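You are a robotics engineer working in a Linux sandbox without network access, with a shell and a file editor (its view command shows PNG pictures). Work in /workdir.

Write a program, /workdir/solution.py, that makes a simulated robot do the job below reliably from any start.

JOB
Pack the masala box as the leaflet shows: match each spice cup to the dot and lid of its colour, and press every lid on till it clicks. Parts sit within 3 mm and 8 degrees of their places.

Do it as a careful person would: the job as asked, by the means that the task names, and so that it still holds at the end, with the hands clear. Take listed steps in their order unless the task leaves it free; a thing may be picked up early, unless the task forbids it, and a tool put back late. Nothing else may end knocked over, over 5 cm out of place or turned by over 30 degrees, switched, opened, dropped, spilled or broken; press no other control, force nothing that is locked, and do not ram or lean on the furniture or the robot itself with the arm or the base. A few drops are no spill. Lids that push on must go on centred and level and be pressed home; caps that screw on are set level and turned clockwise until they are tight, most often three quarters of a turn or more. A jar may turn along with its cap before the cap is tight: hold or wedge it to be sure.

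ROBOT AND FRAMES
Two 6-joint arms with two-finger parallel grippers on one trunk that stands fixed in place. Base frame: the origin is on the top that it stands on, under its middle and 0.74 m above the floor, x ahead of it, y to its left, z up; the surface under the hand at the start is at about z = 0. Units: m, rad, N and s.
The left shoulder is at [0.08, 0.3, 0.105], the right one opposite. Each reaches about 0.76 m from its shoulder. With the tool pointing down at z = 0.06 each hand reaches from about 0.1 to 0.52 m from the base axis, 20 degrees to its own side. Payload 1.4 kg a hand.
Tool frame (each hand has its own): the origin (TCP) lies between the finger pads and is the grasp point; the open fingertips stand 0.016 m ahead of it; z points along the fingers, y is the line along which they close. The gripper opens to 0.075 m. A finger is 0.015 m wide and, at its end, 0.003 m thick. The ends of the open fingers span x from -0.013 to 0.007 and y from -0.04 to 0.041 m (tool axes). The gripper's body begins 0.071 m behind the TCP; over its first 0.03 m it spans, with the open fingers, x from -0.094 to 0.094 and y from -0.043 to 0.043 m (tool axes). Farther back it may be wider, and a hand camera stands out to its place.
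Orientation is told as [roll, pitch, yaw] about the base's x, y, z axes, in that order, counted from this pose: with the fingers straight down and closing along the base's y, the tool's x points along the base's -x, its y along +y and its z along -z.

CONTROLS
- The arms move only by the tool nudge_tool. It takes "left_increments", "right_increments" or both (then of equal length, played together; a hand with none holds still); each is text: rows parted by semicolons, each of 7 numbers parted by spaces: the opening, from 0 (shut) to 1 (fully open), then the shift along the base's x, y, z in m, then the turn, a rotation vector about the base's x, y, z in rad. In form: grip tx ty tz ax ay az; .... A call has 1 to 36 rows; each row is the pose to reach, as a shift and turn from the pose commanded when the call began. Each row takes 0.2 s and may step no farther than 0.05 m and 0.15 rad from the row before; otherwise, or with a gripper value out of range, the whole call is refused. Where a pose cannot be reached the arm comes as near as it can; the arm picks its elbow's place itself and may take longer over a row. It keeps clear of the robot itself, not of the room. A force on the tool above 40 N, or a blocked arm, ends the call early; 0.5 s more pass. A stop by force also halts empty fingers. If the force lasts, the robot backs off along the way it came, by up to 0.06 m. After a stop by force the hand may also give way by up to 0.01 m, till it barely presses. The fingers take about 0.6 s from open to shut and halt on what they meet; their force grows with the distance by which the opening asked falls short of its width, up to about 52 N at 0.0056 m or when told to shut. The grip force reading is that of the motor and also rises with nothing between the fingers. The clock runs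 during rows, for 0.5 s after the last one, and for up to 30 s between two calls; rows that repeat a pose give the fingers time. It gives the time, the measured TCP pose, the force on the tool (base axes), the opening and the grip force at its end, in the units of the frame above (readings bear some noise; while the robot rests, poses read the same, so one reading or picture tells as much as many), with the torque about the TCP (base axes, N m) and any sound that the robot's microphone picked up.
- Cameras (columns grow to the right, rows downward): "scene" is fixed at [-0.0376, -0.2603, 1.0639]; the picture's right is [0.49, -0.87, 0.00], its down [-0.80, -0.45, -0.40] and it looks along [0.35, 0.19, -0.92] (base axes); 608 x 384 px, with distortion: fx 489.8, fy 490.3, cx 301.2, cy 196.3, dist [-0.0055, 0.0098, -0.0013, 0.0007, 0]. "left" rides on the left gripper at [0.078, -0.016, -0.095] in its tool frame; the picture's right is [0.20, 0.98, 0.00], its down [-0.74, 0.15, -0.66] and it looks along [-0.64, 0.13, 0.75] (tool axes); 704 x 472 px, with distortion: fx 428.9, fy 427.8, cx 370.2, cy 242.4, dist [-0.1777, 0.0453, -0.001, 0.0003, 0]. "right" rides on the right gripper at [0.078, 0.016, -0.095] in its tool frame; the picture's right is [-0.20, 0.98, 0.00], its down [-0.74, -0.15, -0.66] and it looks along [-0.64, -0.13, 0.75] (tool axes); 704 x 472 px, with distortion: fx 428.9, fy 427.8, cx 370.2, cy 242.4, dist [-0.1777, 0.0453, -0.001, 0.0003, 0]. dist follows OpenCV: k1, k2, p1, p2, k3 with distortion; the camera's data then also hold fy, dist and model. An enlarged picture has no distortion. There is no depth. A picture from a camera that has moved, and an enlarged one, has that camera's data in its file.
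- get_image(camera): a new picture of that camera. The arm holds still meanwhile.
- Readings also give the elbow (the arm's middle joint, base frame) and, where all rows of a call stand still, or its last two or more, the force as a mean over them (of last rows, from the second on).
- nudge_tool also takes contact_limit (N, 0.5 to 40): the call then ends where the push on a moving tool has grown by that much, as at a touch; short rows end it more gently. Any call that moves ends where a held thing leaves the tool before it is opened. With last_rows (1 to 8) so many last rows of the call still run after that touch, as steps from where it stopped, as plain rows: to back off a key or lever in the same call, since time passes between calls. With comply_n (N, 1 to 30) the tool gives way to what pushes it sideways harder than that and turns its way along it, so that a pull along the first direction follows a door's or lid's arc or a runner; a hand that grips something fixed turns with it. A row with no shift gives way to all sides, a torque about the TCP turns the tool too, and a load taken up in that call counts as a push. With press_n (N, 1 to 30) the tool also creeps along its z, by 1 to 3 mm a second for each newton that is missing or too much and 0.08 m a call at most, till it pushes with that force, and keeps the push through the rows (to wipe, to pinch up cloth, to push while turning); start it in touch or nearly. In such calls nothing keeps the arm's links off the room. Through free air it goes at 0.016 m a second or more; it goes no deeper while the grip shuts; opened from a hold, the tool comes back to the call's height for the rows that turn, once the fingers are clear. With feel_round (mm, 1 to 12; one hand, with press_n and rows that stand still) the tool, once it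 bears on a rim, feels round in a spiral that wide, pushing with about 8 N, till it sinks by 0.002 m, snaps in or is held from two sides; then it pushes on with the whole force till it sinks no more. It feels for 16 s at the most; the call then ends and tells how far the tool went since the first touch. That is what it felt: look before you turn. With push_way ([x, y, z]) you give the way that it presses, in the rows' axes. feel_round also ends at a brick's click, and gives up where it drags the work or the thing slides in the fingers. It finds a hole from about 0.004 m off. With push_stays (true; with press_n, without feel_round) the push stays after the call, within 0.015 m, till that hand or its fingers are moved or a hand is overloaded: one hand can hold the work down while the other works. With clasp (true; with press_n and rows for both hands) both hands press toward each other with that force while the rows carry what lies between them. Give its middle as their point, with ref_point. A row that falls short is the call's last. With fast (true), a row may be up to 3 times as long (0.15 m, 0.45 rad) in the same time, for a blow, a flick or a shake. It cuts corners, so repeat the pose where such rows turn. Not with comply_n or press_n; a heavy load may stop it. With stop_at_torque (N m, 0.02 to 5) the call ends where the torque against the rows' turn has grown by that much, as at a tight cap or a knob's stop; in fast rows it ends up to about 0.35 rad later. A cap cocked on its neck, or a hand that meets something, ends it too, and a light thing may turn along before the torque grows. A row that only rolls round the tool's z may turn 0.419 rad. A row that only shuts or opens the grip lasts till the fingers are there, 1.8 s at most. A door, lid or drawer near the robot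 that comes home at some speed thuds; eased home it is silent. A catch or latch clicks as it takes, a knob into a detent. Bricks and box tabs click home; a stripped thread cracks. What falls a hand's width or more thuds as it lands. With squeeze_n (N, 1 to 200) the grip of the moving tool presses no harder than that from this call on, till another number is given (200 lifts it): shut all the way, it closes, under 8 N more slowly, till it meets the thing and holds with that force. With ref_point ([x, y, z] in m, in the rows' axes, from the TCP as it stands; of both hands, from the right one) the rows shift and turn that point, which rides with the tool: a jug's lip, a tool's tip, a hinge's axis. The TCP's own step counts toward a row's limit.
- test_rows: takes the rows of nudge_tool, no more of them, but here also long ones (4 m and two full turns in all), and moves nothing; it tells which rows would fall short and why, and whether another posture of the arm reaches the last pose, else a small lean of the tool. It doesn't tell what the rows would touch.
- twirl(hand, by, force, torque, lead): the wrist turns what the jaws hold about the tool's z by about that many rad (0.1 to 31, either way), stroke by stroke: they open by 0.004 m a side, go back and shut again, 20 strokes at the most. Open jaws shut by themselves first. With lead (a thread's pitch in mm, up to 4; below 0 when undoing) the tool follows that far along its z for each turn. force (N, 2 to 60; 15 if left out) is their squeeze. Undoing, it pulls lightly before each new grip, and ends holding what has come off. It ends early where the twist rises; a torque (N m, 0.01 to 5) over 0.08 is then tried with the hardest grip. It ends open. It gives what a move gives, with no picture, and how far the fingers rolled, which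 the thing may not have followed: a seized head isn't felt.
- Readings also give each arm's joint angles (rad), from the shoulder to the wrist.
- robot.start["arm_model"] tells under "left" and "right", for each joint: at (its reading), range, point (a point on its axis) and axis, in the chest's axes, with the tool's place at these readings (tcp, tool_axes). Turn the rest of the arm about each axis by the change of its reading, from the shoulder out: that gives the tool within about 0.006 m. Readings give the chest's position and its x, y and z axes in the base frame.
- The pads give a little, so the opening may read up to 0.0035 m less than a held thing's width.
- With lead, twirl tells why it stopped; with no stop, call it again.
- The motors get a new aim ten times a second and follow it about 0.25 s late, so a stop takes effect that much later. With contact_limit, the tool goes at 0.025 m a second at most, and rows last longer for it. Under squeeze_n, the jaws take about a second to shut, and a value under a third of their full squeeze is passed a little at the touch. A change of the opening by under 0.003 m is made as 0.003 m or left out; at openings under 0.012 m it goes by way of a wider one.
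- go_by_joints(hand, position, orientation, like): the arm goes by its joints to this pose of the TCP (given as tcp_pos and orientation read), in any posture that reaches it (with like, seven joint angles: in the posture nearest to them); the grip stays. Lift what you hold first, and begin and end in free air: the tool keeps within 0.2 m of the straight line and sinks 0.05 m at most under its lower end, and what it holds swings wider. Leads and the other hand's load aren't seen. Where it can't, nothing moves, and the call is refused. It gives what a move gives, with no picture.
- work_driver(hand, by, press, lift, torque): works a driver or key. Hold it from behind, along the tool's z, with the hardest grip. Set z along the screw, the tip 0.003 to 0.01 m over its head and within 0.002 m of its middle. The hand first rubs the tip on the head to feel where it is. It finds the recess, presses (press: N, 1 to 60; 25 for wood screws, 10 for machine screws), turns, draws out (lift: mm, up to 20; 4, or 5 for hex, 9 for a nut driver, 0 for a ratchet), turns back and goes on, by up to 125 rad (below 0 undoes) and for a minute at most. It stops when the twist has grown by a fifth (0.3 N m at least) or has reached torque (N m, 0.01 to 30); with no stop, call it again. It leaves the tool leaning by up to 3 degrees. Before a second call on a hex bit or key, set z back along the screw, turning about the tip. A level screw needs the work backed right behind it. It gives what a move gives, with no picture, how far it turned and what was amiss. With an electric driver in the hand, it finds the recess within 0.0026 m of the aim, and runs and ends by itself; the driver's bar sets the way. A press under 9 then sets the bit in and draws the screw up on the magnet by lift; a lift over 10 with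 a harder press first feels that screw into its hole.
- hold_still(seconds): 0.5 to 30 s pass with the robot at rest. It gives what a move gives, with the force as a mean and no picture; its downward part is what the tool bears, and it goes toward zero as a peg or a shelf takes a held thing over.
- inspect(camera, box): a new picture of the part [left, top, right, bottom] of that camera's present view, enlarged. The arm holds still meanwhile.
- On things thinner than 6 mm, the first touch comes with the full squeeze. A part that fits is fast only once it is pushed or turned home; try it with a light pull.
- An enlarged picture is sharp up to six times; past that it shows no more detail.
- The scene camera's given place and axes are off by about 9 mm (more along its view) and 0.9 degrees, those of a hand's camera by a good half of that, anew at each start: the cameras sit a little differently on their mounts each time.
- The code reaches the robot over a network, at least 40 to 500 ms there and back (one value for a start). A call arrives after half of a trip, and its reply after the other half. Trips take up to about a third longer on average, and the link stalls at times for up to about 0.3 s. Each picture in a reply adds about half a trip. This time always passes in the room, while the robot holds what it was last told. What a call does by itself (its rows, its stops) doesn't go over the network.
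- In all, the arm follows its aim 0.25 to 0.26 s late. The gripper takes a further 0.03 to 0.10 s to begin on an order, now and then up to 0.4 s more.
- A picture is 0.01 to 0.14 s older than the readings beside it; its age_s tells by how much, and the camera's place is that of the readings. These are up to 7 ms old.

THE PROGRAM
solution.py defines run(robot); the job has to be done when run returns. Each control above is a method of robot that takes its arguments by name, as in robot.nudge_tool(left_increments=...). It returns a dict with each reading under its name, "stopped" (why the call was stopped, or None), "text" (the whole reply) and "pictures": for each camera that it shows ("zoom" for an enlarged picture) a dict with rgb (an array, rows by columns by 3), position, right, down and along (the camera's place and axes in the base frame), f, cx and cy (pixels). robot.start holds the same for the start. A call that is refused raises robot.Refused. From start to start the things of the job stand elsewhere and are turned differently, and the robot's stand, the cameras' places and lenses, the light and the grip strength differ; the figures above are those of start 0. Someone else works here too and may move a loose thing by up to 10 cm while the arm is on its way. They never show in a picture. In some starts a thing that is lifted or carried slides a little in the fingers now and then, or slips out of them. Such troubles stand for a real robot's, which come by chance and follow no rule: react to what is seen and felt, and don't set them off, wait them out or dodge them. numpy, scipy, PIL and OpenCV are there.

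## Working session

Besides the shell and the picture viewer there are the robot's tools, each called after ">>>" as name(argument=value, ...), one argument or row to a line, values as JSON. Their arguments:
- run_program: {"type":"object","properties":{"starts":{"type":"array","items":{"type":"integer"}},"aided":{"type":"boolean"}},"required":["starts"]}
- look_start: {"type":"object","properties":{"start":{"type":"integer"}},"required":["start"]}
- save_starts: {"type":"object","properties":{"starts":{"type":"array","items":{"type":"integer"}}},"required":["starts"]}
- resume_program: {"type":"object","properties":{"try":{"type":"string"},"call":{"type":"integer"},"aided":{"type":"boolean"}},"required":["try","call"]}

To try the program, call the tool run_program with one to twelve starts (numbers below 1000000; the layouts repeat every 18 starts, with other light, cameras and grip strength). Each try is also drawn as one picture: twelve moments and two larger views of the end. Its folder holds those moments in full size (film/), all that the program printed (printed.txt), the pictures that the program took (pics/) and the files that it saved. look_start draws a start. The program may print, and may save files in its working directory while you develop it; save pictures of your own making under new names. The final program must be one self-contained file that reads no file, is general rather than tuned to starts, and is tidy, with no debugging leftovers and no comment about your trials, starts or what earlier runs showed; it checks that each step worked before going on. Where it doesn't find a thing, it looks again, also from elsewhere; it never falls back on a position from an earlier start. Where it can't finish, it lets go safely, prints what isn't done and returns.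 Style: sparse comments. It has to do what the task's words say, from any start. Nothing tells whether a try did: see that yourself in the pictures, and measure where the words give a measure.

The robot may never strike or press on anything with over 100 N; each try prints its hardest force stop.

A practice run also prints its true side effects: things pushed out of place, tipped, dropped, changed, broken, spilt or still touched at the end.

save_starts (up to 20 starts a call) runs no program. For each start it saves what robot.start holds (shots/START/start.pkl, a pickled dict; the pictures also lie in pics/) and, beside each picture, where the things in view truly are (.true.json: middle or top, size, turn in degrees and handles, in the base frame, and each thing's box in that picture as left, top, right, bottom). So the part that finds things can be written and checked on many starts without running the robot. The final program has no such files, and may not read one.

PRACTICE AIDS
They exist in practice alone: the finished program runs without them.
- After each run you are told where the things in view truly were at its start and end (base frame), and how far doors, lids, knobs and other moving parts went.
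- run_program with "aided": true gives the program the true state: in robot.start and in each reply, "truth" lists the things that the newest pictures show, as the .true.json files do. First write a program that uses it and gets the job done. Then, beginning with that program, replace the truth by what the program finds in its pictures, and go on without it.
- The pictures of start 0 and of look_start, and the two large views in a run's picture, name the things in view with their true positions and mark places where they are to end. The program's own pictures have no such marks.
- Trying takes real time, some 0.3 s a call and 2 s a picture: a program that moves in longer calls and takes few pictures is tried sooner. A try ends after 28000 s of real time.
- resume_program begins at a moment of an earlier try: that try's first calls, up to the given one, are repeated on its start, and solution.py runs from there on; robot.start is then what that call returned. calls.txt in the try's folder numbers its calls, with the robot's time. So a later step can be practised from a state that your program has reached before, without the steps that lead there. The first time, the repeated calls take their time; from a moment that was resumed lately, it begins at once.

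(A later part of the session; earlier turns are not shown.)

```bash
cd /workdir && wc -l src/*.py && cat dev/build.sh && cat src/a_geometry.py src/b_kinematics.py src/c_parts.py
```

```text
   80 src/a_geometry.py
   94 src/b_kinematics.py
   96 src/c_parts.py
  139 src/d_view.py
  252 src/e_find.py
  103 src/f_space.py
  132 src/g_world.py
  135 src/h_arm.py
   96 src/i_plan.py
  159 src/j_scout.py
  203 src/k_job.py
 1489 total
#!/bin/bash
# build.sh [extra dev files]: concatenates src into solution.py
cd /workdir; cat src/[a-z]_*.py "$@" > solution.py; python -c "import ast;ast.parse(open('solution.py').read())" && wc -l solution.py
"""Packs the masala box: seven cups, their lids, the glass lid and the spoon."""
from collections import namedtuple

import cv2
import numpy as np
from scipy.optimize import least_squares
from scipy.spatial.transform import Rotation

UP = np.array([0.0, 0.0, 1.0])
DOWN = np.diag([-1.0, 1.0, -1.0])


# ---------------------------------------------------------------- geometry

def rx(a):
    c, s = np.cos(a), np.sin(a)
    return np.array([[1, 0, 0], [0, c, -s], [0, s, c]])


def ry(a):
    c, s = np.cos(a), np.sin(a)
    return np.array([[c, 0, s], [0, 1, 0], [-s, 0, c]])


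def rz(a):
    c, s = np.cos(a), np.sin(a)
    return np.array([[c, -s, 0], [s, c, 0], [0, 0, 1]])


def rot(v):
    return cv2.Rodrigues(np.array(v, float))[0]


def rotvec(R):
    return Rotation.from_matrix(R).as_rotvec()


def pose(R, p):
    T = np.eye(4)
    T[:3, :3], T[:3, 3] = R, p
    return T


def shift(*p):
    return pose(np.eye(3), p)


def inv(T):
    return pose(T[:3, :3].T, -T[:3, :3].T @ T[:3, 3])


def apply(T, pts):
    return np.asarray(pts) @ T[:3, :3].T + T[:3, 3]


def moved(T, x):
    """T turned about its own origin by x[:3] and shifted by x[3:], in base axes."""
    return pose(rot(x[:3]) @ T[:3, :3], T[:3, 3] + x[3:])


def between(A, B):
    return np.r_[rotvec(B[:3, :3] @ A[:3, :3].T), B[:3, 3] - A[:3, 3]]


def norm(v):
    return np.linalg.norm(v, axis=-1)


def unit(v):
    return np.asarray(v, float) / np.maximum(norm(v), 1e-12)[..., None]


def tilt(T):
    return float(np.arccos(np.clip(T[2, 2], -1, 1)))


def grid(*axes):
    return np.stack(np.meshgrid(*axes, indexing='ij'), -1).reshape(-1, len(axes))


# ---------------------------------------------------------------- arm and gripper

SIDE = {'left': 1.0, 'right': -1.0}
Q_LOW = np.array([-2.583, -1.535, 0.035, -1.535, 0.035, -2.059])
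Q_HIGH = np.array([3.019, 2.059, 3.054, 1.535, 3.106, 2.059])
UPPER, FORE, FORE_BEND = 0.264, float(np.hypot(0.245, 0.06)), float(np.arctan2(0.06, 0.245))
WRIST, HAND = 0.074, np.array([-0.044, 0.0, -0.1663])
OPEN = 0.075
MOUNT = {'left': pose(rot([-0.5992, -0.4877, 1.3036]), [0.078, -0.016, -0.095]),
         'right': pose(rot([-0.5148, -0.6326, 1.69]), [0.078, 0.016, -0.095])}
PAD = np.array([0, 0, 0.01])
FINGER_FRONT = 0.007
# Rows of a finger's wedge: tool z, x of its back edge, thickness.
FINGER = np.array([[0.016, -0.0038, 0.0026], [0.008, -0.0122, 0.004], [0.0, -0.0198, 0.0055],
                   [-0.012, -0.0292, 0.0079], [-0.022, -0.0372, 0.0121], [-0.032, -0.052, 0.0164],
                   [-0.048, -0.096, 0.027], [-0.071, -0.096, 0.027]])


def tool_axes(yaw, pitch):
    """Fingers down, leaning outward by pitch toward the heading yaw."""
    return rz(yaw) @ ry(-pitch) @ DOWN


def heading(hand, p):
    return float(np.arctan2(p[1] - 0.3 * SIDE[hand], p[0] - 0.06))


def fk(hand, q):
    s = SIDE[hand]
    R0 = rz(-s * q[0])
    R1 = R0 @ ry(q[1])
    R2 = R1 @ ry(q[2] - np.pi / 2)
    R3 = R2 @ ry(q[3] - np.pi / 2)
    R5 = R3 @ rx(s * (q[4] - np.pi / 2)) @ rz(s * q[5])
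    wrist = R0 @ [0.02, 0, 0] + R1 @ [0, 0, UPPER] + R2 @ [0.245, 0, 0.06] + R3 @ [0, 0, -WRIST]
    return pose(R5 @ DOWN, wrist + R5 @ HAND + [0.06, 0.3 * s, 0.105])


def ik(hand, T):
    """Joint angles for one pose or a stack of poses; NaN where out of reach."""
    s = SIDE[hand]
    R = T[..., :3, :3] @ DOWN
    w = T[..., :3, 3] - R @ HAND - [0.06, 0.3 * s, 0.105]
    yaw = np.arctan2(w[..., 1], w[..., 0])
    cos, sin = np.cos(yaw)[..., None], np.sin(yaw)[..., None]
    ahead, across = cos * R[..., 0, :] + sin * R[..., 1, :], cos * R[..., 1, :] - sin * R[..., 0, :]
    roll = np.arcsin(np.clip(-across[..., 2], -1, 1))
    pitch = np.arctan2(ahead[..., 2], R[..., 2, 2])
    r, h = norm(w[..., :2]) - 0.02 + WRIST * np.sin(pitch), w[..., 2] + WRIST * np.cos(pitch)
    d = np.hypot(r, h)
    with np.errstate(invalid='ignore'):
        q1 = np.arctan2(r, h) - np.arccos((d * d + UPPER ** 2 - FORE ** 2) / (2 * d * UPPER))
        q2 = np.arccos((d * d - UPPER ** 2 - FORE ** 2) / (2 * UPPER * FORE)) + FORE_BEND
    spin = np.arctan2(across[..., 0], across[..., 1])
    return np.stack([-s * yaw, q1, q2, pitch - q1 - q2 + np.pi, np.pi / 2 + s * roll, s * spin], -1)


def read_pose(reply, hand):
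    return pose(Rotation.from_euler('xyz', reply[hand + '_orientation']).as_matrix() @ DOWN, reply[hand + '_tcp_pos'])


class Model:
    """Where a hand truly is for its readings: joint offsets, sag under gravity and the lean of the arm's foot."""
    MEAN = np.array([0, 6, 6, 0, 0, 0, 0, -16, 0, 4, 0, 0, 0, 0, 0, 0, 0, -2.4, 16]) / 1000
    SPREAD = np.array([8, 3, 4, 40, 30, 30, 3.5, 3, 1, 9, 2, 1.5, 1, 1, 1, 0.3, 0.5, 0.5, 18]) / 1000

    def __init__(self, hand, x=MEAN):
        self.hand, self.x = hand, x
        foot = shift(0.06, 0.3 * SIDE[hand], 0)
        self.foot = moved(foot, x[6:12]) @ inv(foot)
        self.wrist = pose(rot(x[12:15]), x[15:18])

    def slack(self, q):
        fore = q[..., 1] + q[..., 2] - np.pi / 2
        hand = -0.15 * np.sin(fore + q[..., 3] - np.pi / 2)
        elbow = 0.245 * np.cos(fore) + 0.06 * np.sin(fore) + 0.7 * hand
        shoulder = 1.3 * UPPER * np.sin(q[..., 1]) + elbow
        return self.x[:6] + np.stack([0 * hand, 0.012 * shoulder, self.x[18] * elbow, 0.087 * hand,
                                      0.0127 * np.cos(q[..., 4]), 0 * hand], -1)

    def tool(self, q):
        return self.foot @ fk(self.hand, q + self.slack(q)) @ self.wrist

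    def joints(self, T):
        q = ik(self.hand, inv(self.foot) @ T @ inv(self.wrist))
        return q - self.slack(q - self.slack(q))

    def ease(self, T):
        """How far (rad) the joints stay from their limits and the elbow from being stretched."""
        q = self.joints(T)
        room = np.minimum(np.minimum(q - Q_LOW, Q_HIGH - q).min(-1), (q[..., 2] - FORE_BEND - 0.3) / 2)
        return np.nan_to_num(room, nan=-1.0)


# ---------------------------------------------------------------- the parts

COLOURS = ['yellow', 'red', 'green', 'white', 'black', 'blue', 'orange']
SEATS = {c: 0.063 * np.array([np.cos(a), np.sin(a), 0]) + [0, 0, 0.004]
         for c, a in zip(COLOURS[1:], np.radians([-90, -30, 30, 90, 150, 210]))}
SEATS['yellow'] = np.array([0, 0, 0.004])
PAINTS = COLOURS + ['teak']
HOLDER = np.array([0, -0.122, 0.028])
BOARD, TALLEST = 0.012, 0.106

# All measures are from a part's foot. A Drum is an upright cylinder. A Ring is an edge that shows in pictures: the
# 'far' or 'near' half or 'all' of a level circle, a 'hole', the 'flanks' of a cylinder, or an upright 'oval'.
Drum = namedtuple('Drum', 'radius bottom top hollow centre opaque', defaults=(False, (0.0, 0.0), True))
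Ring = namedtuple('Ring', 'form radius z colour trust height centre', defaults=(None, 1.0, 0.0, (0.0, 0.0)))
Shape = namedtuple('Shape', 'drums rings')


def shape_of(kind, colour=None):
    if kind == 'cup':
        return Shape([Drum(0.026, 0, 0.036, True)],
                     [Ring('far', 0.02575, 0.036, colour), Ring('near', 0.025, 0.036),
                      Ring('near', 0.0255, 0.002, colour, 0.3), Ring('flanks', 0.026, 0.004, colour, 1.0, 0.031),
                      Ring('far', 0.0245, 0.021, None, 0.05)])
    if kind == 'lid':
        return Shape([Drum(0.029, 0, 0.0092), Drum(0.007, 0.0092, 0.026)],
                     [Ring('far', 0.0291, 0.0092, colour), Ring('near', 0.0292, 0.0092),
                      Ring('near', 0.0289, -0.0005, colour, 0.5), Ring('flanks', 0.029, 0, colour, 1.0, 0.009),
                      Ring('all', 0.0062, 0.026, None, 0.2), Ring('near', 0.0066, 0.0093, None, 0.3),
                      Ring('flanks', 0.007, 0.01, None, 0.5, 0.015)])
    if kind == 'cover':
        return Shape([Drum(0.103, 0, 0.011, True), Drum(0.0995, 0.011, 0.0335, True), Drum(0.0135, 0.0335, 0.0595),
                      Drum(0.0865, 0.031, 0.034, True), Drum(0.0995, 0.031, 0.0335, opaque=False)],
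                     [Ring('hole', 0.0856, 0.0341, 'white'), Ring('near', 0.0995, 0.0293, None, 0.2),
                      Ring('far', 0.0972, 0.0342, 'white', 0.5), Ring('near', 0.10275, 0.0105, None, 0.3),
                      Ring('flanks', 0.0135, 0.037, 'black', 2.0, 0.02), Ring('far', 0.012, 0.0593, 'black', 2.0)])
    if kind == 'spoon':
        return Shape([Drum(0.0035, 0, 0.066), Drum(0.0125, 0.066, 0.094, opaque=False)],
                     [Ring('flanks', 0.0035, 0.002, 'teak', 1.0, 0.06), Ring('near', 0.0035, 0, 'teak'),
                      Ring('oval', 0.0125, 0.08, 'teak', 1.0, 0.014)])
    if kind == 'stub':
        return Shape([Drum(0.0135, 0, 0.0235)],
                     [Ring('far', 0.0135, 0.0237, 'teak'), Ring('near', 0.0135, 0.0237), Ring('near', 0.0135, 0.0005, 'teak'),
                      Ring('near', 0.0057, 0.0233), Ring('flanks', 0.0135, 0, 'teak', 1.0, 0.023)])
    return Shape([Drum(0.1, 0, 0.04, True), Drum(0.008, 0, HOLDER[2], False, HOLDER[:2])],
                 [Ring('far', 0.0995, 0.04, None, 0.5), Ring('near', 0.0985, 0.0396, None, 0.2)])


def joined(shape, other, p=(0, 0, 0)):
    """A shape with another one added at p."""
    return Shape(shape.drums + [d._replace(bottom=d.bottom + p[2], top=d.top + p[2], centre=p[:2])
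                                for d in other.drums],
                 shape.rings + [r._replace(z=r.z + p[2], centre=p[:2]) for r in other.rings])


def box_shape(packed=()):
    """The box with the parts that are in it."""
    shape = shape_of('box')
    for colour, seat in SEATS.items():
        if ('cup', colour) not in packed:
            shape = joined(shape, Shape([], [Ring('all', 0.0199, 0, colour)]), seat)
        for kind in ('cup', 'lid'):
            if (kind, colour) in packed:
                shape = joined(shape, shape_of(kind, colour), place_of((kind, colour)))
    return shape


def place_of(name):
    """Where a part's foot belongs, in the box's axes."""
    kind, colour = name
    if colour:
        return SEATS[colour] + [0, 0, 0.029 if kind == 'lid' else 0]
    return np.array([0, 0, 0.031]) if kind == 'cover' else HOLDER * [1, 1, 0] + [0, 0, 0.003]


def solids(shape, T):
    """Rows of origin, axis, radius, bottom, top, hollow, opaque."""
    return np.array([[*apply(T, [*d.centre, 0]), *T[:3, 2], d.radius, d.bottom, d.top, d.hollow, d.opaque]
                     for d in shape.drums])


def hidden(pts, eye, S, grow):
    """Which points the solids hide from the eye."""
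    S = S[S[:, 10] > 0]
    rel, d = pts[:, None] - S[:, :3], eye - pts
    pz, dz = (rel * S[:, 3:6]).sum(-1), d @ S[:, 3:6].T + 1e-12
    a = np.maximum((d * d).sum(-1)[:, None] - dz ** 2, 1e-12)
    b = (rel * d[:, None]).sum(-1) - pz * dz
    disc = b * b - a * ((rel * rel).sum(-1) - pz ** 2 - (S[:, 6] + grow) ** 2)
    root = np.sqrt(np.maximum(disc, 0))
    t0, t1 = (-b - root) / a, (-b + root) / a
    u0, u1 = (S[:, 7] - grow - pz) / dz, (S[:, 8] + grow - pz) / dz
    lo, hi = np.maximum(np.minimum(u0, u1), 0), np.minimum(np.maximum(u0, u1), 1)
    wall = ((t0 > lo) & (t0 < hi)) | ((t1 > lo) & (t1 < hi))
    return ((disc > 0) & np.where(S[:, 9] > 0, wall, np.maximum(t0, lo) < np.minimum(t1, hi))).any(1)
```

```bash
cd /workdir && cat src/d_view.py src/e_find.py
```

```text
# ---------------------------------------------------------------- pictures

def sample(img, px):
    px = np.asarray(px, np.float32)
    flat = px.reshape(-1, 2)
    rows = np.resize(flat, (-(-len(flat) // 256), 256, 2))
    out = cv2.remap(img, rows, None, cv2.INTER_LINEAR, borderMode=cv2.BORDER_REPLICATE)
    return out.reshape(-1, *img.shape[2:])[:len(flat)].reshape(*px.shape[:-1], *img.shape[2:])


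def tones(rgb):
    """Log brightness and two log colour ratios."""
    g = np.log(cv2.GaussianBlur(rgb.astype(np.float32), (0, 0), 0.7) + 20)
    return np.dstack([g.mean(2), 1.3 * (g[..., 0] - g[..., 1]), 1.3 * (g[..., 1] - g[..., 2])])


class View:
    def __init__(self, picture):
        self.rgb = np.ascontiguousarray(picture['rgb'])
        u, _, vt = np.linalg.svd(np.array([picture['right'], picture['down'], picture['along']], float).T)
        self.T = pose(u @ vt, picture['position'])
        self.f = np.array([picture['f'], picture.get('fy', picture['f'])], float)
        self.c = np.array([picture['cx'], picture['cy']], float)
        self.dist = np.zeros(5) if picture.get('dist') is None else np.array(picture['dist'], float)
        self.size = np.array(self.rgb.shape[1::-1])
        self.tones = tones(self.rgb)
        self.light = cv2.GaussianBlur((self.rgb.astype(np.float32) / 255) ** 2, (0, 0), 0.5)
        self.hand_mask = np.zeros(self.rgb.shape[:2], np.float32)
        self.mount = self.joints = self.width = self.odds = None

    @property
    def eye(self):
        return self.T[:3, 3]

    def pixels(self, pts):
        z = np.maximum(pts[..., 2], 1e-3)
        x, y = pts[..., 0] / z, pts[..., 1] / z
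        k1, k2, p1, p2, k3 = self.dist
        r2 = np.minimum(x * x + y * y, 2.0)
        g = 1 + r2 * (k1 + r2 * (k2 + r2 * k3))
        u = x * g + 2 * p1 * x * y + p2 * (r2 + 2 * x * x)
        v = y * g + 2 * p2 * x * y + p1 * (r2 + 2 * y * y)
        return np.clip(np.stack([u, v], -1) * self.f + self.c, -5000, 5000)

    def project(self, pts):
        return self.pixels(apply(inv(self.T), pts))

    def level(self, p, z):
        """The point at height z that shows where p does."""
        return self.eye + (p - self.eye) * (z - self.eye[2]) / (p[2] - self.eye[2])

    def mask_fingers(self, mount, width):
        self.mount, mask = mount, np.zeros_like(self.hand_mask)
        for s in (1, -1):
            ring = np.array([[[x, s * (width / 2 + t), z] for x in (FINGER_FRONT, back) for t in (0, thick)]
                             for z, back, thick in FINGER])
            for piece in np.concatenate([ring[:-1], ring[1:]], 1):
                px = self.pixels(apply(inv(mount), piece)).round().astype(np.int32)
                cv2.fillConvexPoly(mask, cv2.convexHull(px), 1.0)
        self.hand_mask = cv2.dilate(mask, np.ones((7, 7)))
        self.hand_mask[int(self.pixels(apply(inv(mount), [FINGER_FRONT, 0, -0.058]))[1]):] = 1

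    def sees(self, pts):
        px = self.project(pts)
        ok = (px > 4).all(-1) & (px < self.size - 5).all(-1)
        if self.mount is not None:
            before = apply(self.mount @ inv(self.T), pts)[..., 0] > FINGER_FRONT + 0.001
            ok &= before | (sample(self.hand_mask, px) < 0.5)
        return ok


def profiles(img, px, normal, s, breadth=1.5):
    line = px[:, None] + normal[:, None] * s[:, None]
    side = breadth * normal[:, None, ::-1] * [1, -1]
    return sample(img, np.stack([line - side, line, line + side])).mean(0)


def find_edges(view, px, normal, sigma, colour=None, soft=0.12):
    """Distance along each normal to the likeliest edge, and its weight; colour (index or -1) lies inside."""
    step = 0.5 if sigma < 2 else 1.0
    reach, k = np.ceil(2.5 * sigma) + 3, int(round(1 / step))
    s = np.arange(-reach, reach + 0.01, step)
    tone = profiles(view.tones, px, normal, s, 2.5)
    e = norm(tone[:, 2 * k:] - tone[:, :-2 * k])
    s, peak = s[k + 1:-k - 1], e[:, 1:-1]
    gain = peak / (peak + soft) * (peak >= e[:, :-2]) * (peak > e[:, 2:])
    for index in set(() if colour is None else colour) - {-1}:
        m = colour == index
        inner, outer = (profiles(view.odds[index], px[m], normal[m], s + d) for d in (-2.5, 2.5))
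        gain[m] *= 0.15 + 0.85 * np.sqrt(inner) * (1 - 0.6 * outer)
    best = np.argmax(gain * np.exp(-0.5 * (s / sigma) ** 2), 1)
    gap, weight = s[best], gain[np.arange(len(px)), best]
    # Blur acts on linear light, so only there does an edge lie where it is steepest.
    s = np.arange(-3, 3.01, 0.5)
    middle = s[1:] - 0.25
    window = np.exp(-0.5 * (middle / 1.3) ** 2)
    for _ in range(3 if sigma < 2 else 1):
        slope = np.diff(profiles(view.light, px + normal * gap[:, None], normal, s), axis=1)
        way = (slope * window[:, None]).sum(1, keepdims=True)
        mass = np.maximum((slope * way).sum(-1), 0) * window
        gap = gap + np.clip(1.5 * (mass @ middle) / (mass.sum(1) + 1e-15), -0.5, 0.5)
    return gap, weight


def edge_map(view, blur):
    g = norm(np.dstack([cv2.Sobel(view.tones, -1, 1, 0), cv2.Sobel(view.tones, -1, 0, 1)])) / 4
    return cv2.GaussianBlur(g / (g + 0.2), (0, 0), blur)


def find_mount(hand, views):
    """The camera's place on the hand, from the outline of the open fingers."""
    front = [(FINGER_FRONT, t, z) for z, t in [(-0.032, 0.0162), (-0.022, 0.0119), (-0.012, 0.0077), (-0.006, 0.0063),
                                               (0.0, 0.0053), (0.008, 0.0038), (0.0155, 0.0025), (0.016, -0.0002)]]
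    back = [(x, 0.0326 * (0.016 - z) - 0.0002, z) for z, x in [(0.016, -0.0038), (0.013, -0.007), (0.006, -0.0143),
                                                               (0.0, -0.0198), (-0.012, -0.0292), (-0.022, -0.0372)]]
    line = np.array(front + back) + [0, OPEN / 2, 0]
    start, run = (np.vstack([a, a * [1, -1, 1]]) for a in (line[:-1], np.diff(line, axis=0)))
    pts = np.vstack([start + u * run for u in (0.1, 0.3, 0.5, 0.7, 0.9)])
    along = np.tile(unit(run), (5, 1))

    def image(x, p):
        return views[0].pixels(apply(inv(moved(MOUNT[hand], x)), p))

    offsets = grid(*[np.arange(-0.015, 0.0151, 0.001)] * 3)
    edges = sum(edge_map(v, 1.5) for v in views)
    x = np.r_[0, 0, 0, offsets[sample(edges, image(np.zeros(6), pts[::3] - offsets[:, None])).mean(1).argmax()]]
    for sigma in (4, 3, 2, 1.5, 1.5):
        px = image(x, pts)
        normal = unit((image(x, pts + 1e-4 * along) - px)[:, ::-1] * [1, -1])
        found = np.array([find_edges(v, px, normal, sigma, soft=0.5) for v in views])

        def misfit(y):
            gap = (((image(y, pts) - px) * normal).sum(1) - found[:, 0]) * found[:, 1]
            return np.r_[gap.ravel(), 50 * y[:3]]

        x = least_squares(misfit, x, loss='cauchy', f_scale=sigma / 6, x_scale=0.001).x
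    return moved(MOUNT[hand], x)


# ---------------------------------------------------------------- finding things

Outline = namedtuple('Outline', 'pts px normal colour trust seen')
Fit = namedtuple('Fit', 'T quality seen proof info', defaults=(0.0, 0.0, 0.0, None))
NOTHING = np.zeros((0, 11))
GREY, WOOD, TABLE = np.array([[0.04, 0.11], [0.24, 0.28], [-0.11, 0.11]])
SURFACES = [(len(PAINTS), BOARD), (len(PAINTS) + 1, 0.0)]


def ramp(x, zero, one):
    return np.clip((x - zero) / (one - zero), 0, 1)


def find_grey(views):
    """A camera's colour cast, from the wood of the board."""
    ratios = np.vstack([v.tones[::4, ::4, 1:].reshape(-1, 2) for v in views])
    wood = GREY + WOOD
    for width in (0.1, 0.07, 0.05, 0.04):
        w = np.exp(-0.5 * (norm(ratios - wood) / width) ** 2) + 1e-12
        wood = w @ ratios / w.sum()
    return wood - WOOD


def classify(view, grey):
    """Per pixel, the odds of each part colour and of bare board or table."""
    light, ratios = view.tones[..., 0], view.tones[..., 1:] - np.float32(grey)
    strength = np.hypot(ratios[..., 0], ratios[..., 1])
    hue = np.degrees(np.arctan2(ratios[..., 1], ratios[..., 0]))

    def vivid(middle, width, weak, full):
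        return ramp(abs((hue - middle + 180) % 360 - 180), width + 6, width - 6) * ramp(strength, weak, full)

    def near(centre, radius):
        return ramp(np.hypot(ratios[..., 0] - centre[0], ratios[..., 1] - centre[1]), 1.3 * radius, 0.7 * radius)

    bare = [near(WOOD, 0.11), near(TABLE, 0.08)]
    ground = np.maximum(*bare) * (1 - view.hand_mask)
    sums = cv2.resize(np.dstack([ground * light, ground]), None, fx=0.125, fy=0.125, interpolation=cv2.INTER_AREA)
    sums = cv2.GaussianBlur(sums, (0, 0), 6) + 0.1 * sums.mean((0, 1)) + 1e-4 * np.array([np.median(light), 1])
    light = light - cv2.resize(sums[..., 0] / sums[..., 1], tuple(view.size))
    ground = ground * ramp(light, -0.7, -0.45)
    plain = ramp(strength, 0.4, 0.27) * (1 - ground)
    odds = {'yellow': vivid(83, 15, 0.3, 0.55), 'orange': vivid(50, 17, 0.45, 0.62), 'red': vivid(4, 22, 0.2, 0.4),
            'green': vivid(132, 32, 0.25, 0.42), 'blue': vivid(235, 45, 0.12, 0.28),
            'teak': vivid(49, 13, 0.4, 0.52) * ramp(strength, 0.95, 0.78),
            'white': plain * ramp(light, -0.35, 0.0), 'black': plain * ramp(light, -0.1, -0.4)}
    view.odds = np.array([odds[c] for c in PAINTS] + [np.minimum(b, ground) for b in bare], np.float32)


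def outline(view, shape, T, others=NOTHING, spacing=5.0):
    """A shape's edge points that are in sight, with their pixels, outward normals and inner colours."""
    eye = apply(inv(T), view.eye)
    rows = []
    for ring in shape.rings:
        centre = np.array([*ring.centre, ring.z])
        to_eye = eye - centre
        density = view.f[0] / max(norm(to_eye), 0.05) / spacing
        a = np.linspace(0, 2 * np.pi, int(np.clip(6.3 * ring.radius * density, 12, 240)), endpoint=False)
        if ring.form == 'flanks':
            off = norm(to_eye[:2])
            count = int(ring.height * density * off / norm(to_eye)) if off > ring.radius else 0
            turn = np.arccos(min(1.0, ring.radius / max(off, 1e-9)))
            out = np.repeat([rz(s * turn) @ unit(to_eye * [1, 1, 0]) for s in (1, -1)], count, 0)
            rise = np.tile(np.linspace(0, ring.height, count + 2)[1:-1], 2)
            pts, along = centre + ring.radius * out + rise[:, None] * UP, UP + 0 * out
        elif ring.form == 'oval':
            out, size = np.c_[0 * a, np.cos(a), np.sin(a)], np.array([0, ring.radius, ring.height])
            pts, along = centre + size * out, unit(size * np.cross([1, 0, 0], out))
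        else:
            out = np.c_[np.cos(a), np.sin(a), 0 * a]
            if ring.form in ('near', 'far'):
                out = out[(out @ to_eye > ring.radius) == (ring.form == 'near')]
            pts, along, out = centre + ring.radius * out, np.cross(UP, out), -out if ring.form == 'hole' else out
        colour = -1 if ring.colour is None else PAINTS.index(ring.colour)
        rows.append((pts, along, out, np.full(len(pts), colour), np.full(len(pts), ring.trust)))
    pts, along, out, colour, trust = (np.concatenate(column) for column in zip(*rows))
    pts, along, out = apply(T, pts), along @ T[:3, :3].T, out @ T[:3, :3].T
    own = ~hidden(pts, view.eye, solids(shape, T), -0.0012)
    ok = own & view.sees(pts) & ~hidden(pts, view.eye, others, 0.001)
    pts, px = pts[ok], view.project(pts[ok])
    normal = unit((view.project(pts + 1e-4 * along[ok]) - px)[:, ::-1] * [1, -1])
    normal *= np.sign(((view.project(pts + 1e-4 * out[ok]) - px) * normal).sum(1))[:, None]
    return Outline(pts, px, normal, colour[ok], trust[ok], ok.sum() / max(own.sum(), 1))


def fit(view, shape, T, turn, slide, sigmas=(4, 3, 2, 1.5, 1.2), others=NOTHING, axes=np.eye(3)):
    """Fits a shape's edges; turn (rad) and slide (m) say how far it may be from T, about and along these axes."""
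    prior = np.kron(np.eye(2), axes) / np.r_[np.broadcast_to(turn, 3), np.broadcast_to(slide, 3)]
    expected, prior = T, prior @ prior.T
    for sigma in sigmas:
        line = outline(view, shape, T, others)
        if len(line.pts) < 12:
            return Fit(T)
        gap, weight = find_edges(view, line.px, line.normal, sigma, line.colour)
        G = ((view.project(line.pts + 1e-5 * np.eye(3)[:, None]) - line.px) * line.normal).sum(-1).T / 1e-5
        J, x, off = np.c_[np.cross(line.pts - T[:3, 3], G), G], np.zeros(6), between(expected, T)
        for _ in range(5):
            w = line.trust * weight / (1 + ((gap - J @ x) / (0.5 * sigma)) ** 2) / sigma ** 2
            info = J.T @ (J * w[:, None])
            x = np.linalg.solve(info + prior, J.T @ (w * gap) - prior @ off)
        T = moved(T, x)
    support = weight * np.exp(-((gap - J @ x) / (1.5 / line.trust ** 0.25)) ** 2)
    proof = (support - 0.3).sum() * norm(T[:3, 3] - view.eye) / view.f[0] / 0.03
    return Fit(T, float(np.average(support, weights=line.trust)), line.seen, float(proof), info)


def slide_match(view, shape, T, reach, others=NOTHING):
    """Slides a shape across the picture, at its own height, to where its colours and edges fit best."""
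    line = outline(view, shape, T, others, 8.0)
    if len(line.pts) < 10:
        return 0.0, T
    mid, step = line.pts.mean(0), max(0.002, reach / 10)
    moves = grid(*[np.arange(-reach, reach + 1e-6, step)] * 2, [0])
    px = line.px + (view.project(mid + moves) - view.project(mid))[:, None]
    across = line.normal * max(1.5, 0.7 * step * view.f[0] / norm(mid - view.eye))
    change = norm(sample(view.tones, px + across) - sample(view.tones, px - across))
    score = change / (change + 0.3)
    for index in set(line.colour) - {-1}:
        m = line.colour == index
        inner, outer = (sample(view.odds[index], px[:, m] + s * 1.5 * across[m]) for s in (-1, 1))
        score[:, m] = 0.5 * score[:, m] * (1 + inner) + 0.5 * (inner - outer)
    score = np.average(score, 1, np.sqrt(line.trust))
    return float(score.max()), shift(*moves[score.argmax()]) @ T


def match_small(view, shape, p, others, guess=None):
    """The best pose of a cup or lid that shows near p, standing or leaning."""
    half = shift(0, 0, shape.drums[0].top / 2)

    def refine(T):
        return fit(view, shape, T, 0.15, (0.01, 0.01, 0.003), others=others)

    def merit(f):
        return f.proof - 0.1 * tilt(f.T) if f.seen else -9

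    leans = [np.eye(3)] + [rot(0.37 * np.array([np.cos(a), np.sin(a), 0])) for a in np.arange(8) * np.pi / 4]
    tries = [slide_match(view, shape, pose(R, p) @ inv(half), 0.025, others) for R in leans]
    tries = tries[:1] + sorted(tries[1:], key=lambda t: -t[0])[:2]
    if guess is not None:
        tries.append(slide_match(view, shape, guess, 0.006, others))
    best = max([refine(T) for score, T in tries if score > 0.3], key=merit, default=Fit(shift(*p)))
    if best.quality > 0.3:
        nod = unit(np.cross(UP, p - view.eye))
        again = [moved(best.T @ half, np.r_[a * nod, 0, 0, 0]) @ inv(half) for a in (-0.16, 0.16)]
        best = max([best] + [refine(slide_match(view, shape, T, 0.004, others)[1]) for T in again], key=merit)
    return best


def top_view(view, maps, low, high, z, step):
    """Maps laid onto a level plane, with the plane's points; zero where out of sight."""
    xs, ys = np.arange(low[0], high[0], step), np.arange(low[1], high[1], step)
    pts = grid(xs, ys, [z]).reshape(len(xs), len(ys), 3)
    px, ok = view.project(pts), view.sees(pts)
    return [sample(m, px) * ok for m in maps], pts


def spots(view, colour, low, high):
    """Places where a colour gathers over about a cup's width."""
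    (flat,), pts = top_view(view, [view.odds[COLOURS.index(colour)]], low, high, 0.027, 0.004)
    blob = cv2.GaussianBlur(flat, (0, 0), 4.5) - 0.8 * cv2.GaussianBlur(flat, (0, 0), 12)
    peaks = (blob == cv2.dilate(blob, np.ones((9, 9)))) & (blob > 0.12)
    return pts[peaks][np.argsort(-blob[peaks])][:6]


def find_box(view, low, high, packed=()):
    """How many of the seats' colours show in their pattern, and the box's pose."""
    step, vivid = 0.004, [c for c in COLOURS if c != 'white']
    maps = {}
    for colour in vivid:
        z = BOARD + (0.04 if ('cup', colour) in packed else 0.004)
        (flat,), pts = top_view(view, [view.odds[PAINTS.index(colour)]], low - 0.07, high + 0.07, z, step)
        maps[colour] = np.minimum(cv2.GaussianBlur(flat, (0, 0), 2.5) - 0.5 * cv2.GaussianBlur(flat, (0, 0), 8), 0.6)
    best = (0.0, np.eye(4))
    for yaw in np.radians(np.arange(0, 360, 6)):
        score = 0
        for colour in vivid:
            dx, dy, _ = rz(yaw) @ SEATS[colour] / step
            score = score + cv2.warpAffine(maps[colour], np.float32([[1, 0, -dy], [0, 1, -dx]]), flat.shape[::-1])
        if score.max() / 0.6 > best[0]:
            best = (score.max() / 0.6, pose(rz(yaw), [*pts.reshape(-1, 3)[score.argmax(), :2], BOARD]))
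    return best


def disc(radius, step, inner=0.0):
    n = int(radius / step) + 1
    r = norm(grid(*[np.arange(-n, n + 1)] * 2)).reshape(2 * n + 1, -1) * step
    kernel = ((r <= radius) & (r >= inner)).astype(np.float32)
    return kernel / kernel.sum()


def cover_spots(view, low, high):
    """Places with a black knob in the middle of a bright band."""
    step, white, black = 0.004, view.odds[PAINTS.index('white')], view.odds[PAINTS.index('black')]
    (band,), pts = top_view(view, [white], low - 0.1, high + 0.1, BOARD + 0.035, step)
    (knob,), _ = top_view(view, [black], low - 0.1, high + 0.1, BOARD + 0.047, step)
    score = (cv2.filter2D(band, -1, disc(0.101, step, 0.088)) - 0.5 * cv2.filter2D(band, -1, disc(0.125, step, 0.11))
             + 0.3 * (cv2.filter2D(knob, -1, disc(0.014, step)) - cv2.filter2D(knob, -1, disc(0.045, step, 0.03))))
    peaks = (score == cv2.dilate(score, np.ones((9, 9)))) & (score > 0.25)
    return pts[peaks][np.argsort(-score[peaks])][:3]


def match_cover(view, p, others=NOTHING):
    shape, half = shape_of('cover'), shift(0, 0, 0.035)
    leans = [np.eye(3)] + [rot(0.1 * np.array([np.cos(a), np.sin(a), 0])) for a in np.arange(6) * np.pi / 3]
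    tries = [slide_match(view, shape, pose(R, [p[0], p[1], BOARD + 0.035 - k * 0.003]) @ inv(half), 0.016, others)
             for k, R in zip([0] + [1] * 6, leans)]
    fits = [fit(view, shape, T, 0.05, (0.01, 0.01, 0.003), (5, 4, 3, 2, 1.5, 1.2), others)
            for _, T in sorted(tries, key=lambda t: -t[0])[:3]]
    return max(fits, key=lambda f: f.proof)


def spoon_spots(view, low, high):
    """Places where the spoon's wood shows along a thin upright."""
    teak = view.odds[PAINTS.index('teak')]
    score = 0
    for z, width in ((0.011, 3.0), (0.035, 1.2), (0.05, 1.2), (0.08, 3.0)):
        (flat,), pts = top_view(view, [teak], low, high, BOARD + z, 0.002)
        score = score + cv2.GaussianBlur(flat, (0, 0), width) - cv2.GaussianBlur(flat, (0, 0), 4 * width)
    peaks = (score == cv2.dilate(score, np.ones((15, 15)))) & (score > 0.4)
    return pts[peaks][np.argsort(-score[peaks])][:4]


def match_spoon(view, p, others=NOTHING):
    """The spoon in its stub, with x across its bowl; it faces the robot unless it is plainly turned."""
    shape = joined(shape_of('spoon'), shape_of('stub'))
    tries = [slide_match(view, shape, pose(rz(yaw), [p[0], p[1], BOARD]), 0.012, others)[1]
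             for yaw in np.radians([0, 30, -30, 60, -60, 90])]
    fits = [fit(view, shape, T, (0.02, 0.02, 0.002), (0.01, 0.01, 0.002), (3, 2, 1.5, 1.2), others) for T in tries]
    return max(fits, key=lambda f: f.proof + 0.2 * (f is fits[0]))


def match_held(view, shape, tool, T):
    """A part between the pads, where it may have slid or swung about the line of the grip."""
    def refine(start, sigmas):
        return fit(view, shape, start, (0.02, 0.2, 0.02), (0.006, 0.001, 0.006), sigmas, axes=tool[:3, :3])

    best = refine(T, (6, 4, 3, 2, 1.5, 1.2))
    if best.quality < 0.55:
        ways = grid(np.arange(-0.6, 0.61, 0.1), np.arange(-0.008, 0.0081, 0.004), np.arange(-0.006, 0.0151, 0.003))
        tries = [tool @ shift(*PAD) @ pose(ry(a), [x, 0, z]) @ shift(*-PAD) @ inv(tool) @ T for a, x, z in ways]
        scores = [slide_match(view, shape, start, 0)[0] for start in tries]
        best = max([best] + [refine(tries[k], (5, 4, 3, 2, 1.5, 1.2)) for k in np.argsort(scores)[-4:]],
                   key=lambda f: f.proof)
    return best


def match(view, name, p, others, guess=None):
    if name[1]:
        return match_small(view, shape_of(*name), p, others, guess)
    return match_cover(view, p, others) if name[0] == 'cover' else match_spoon(view, p, others)
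```

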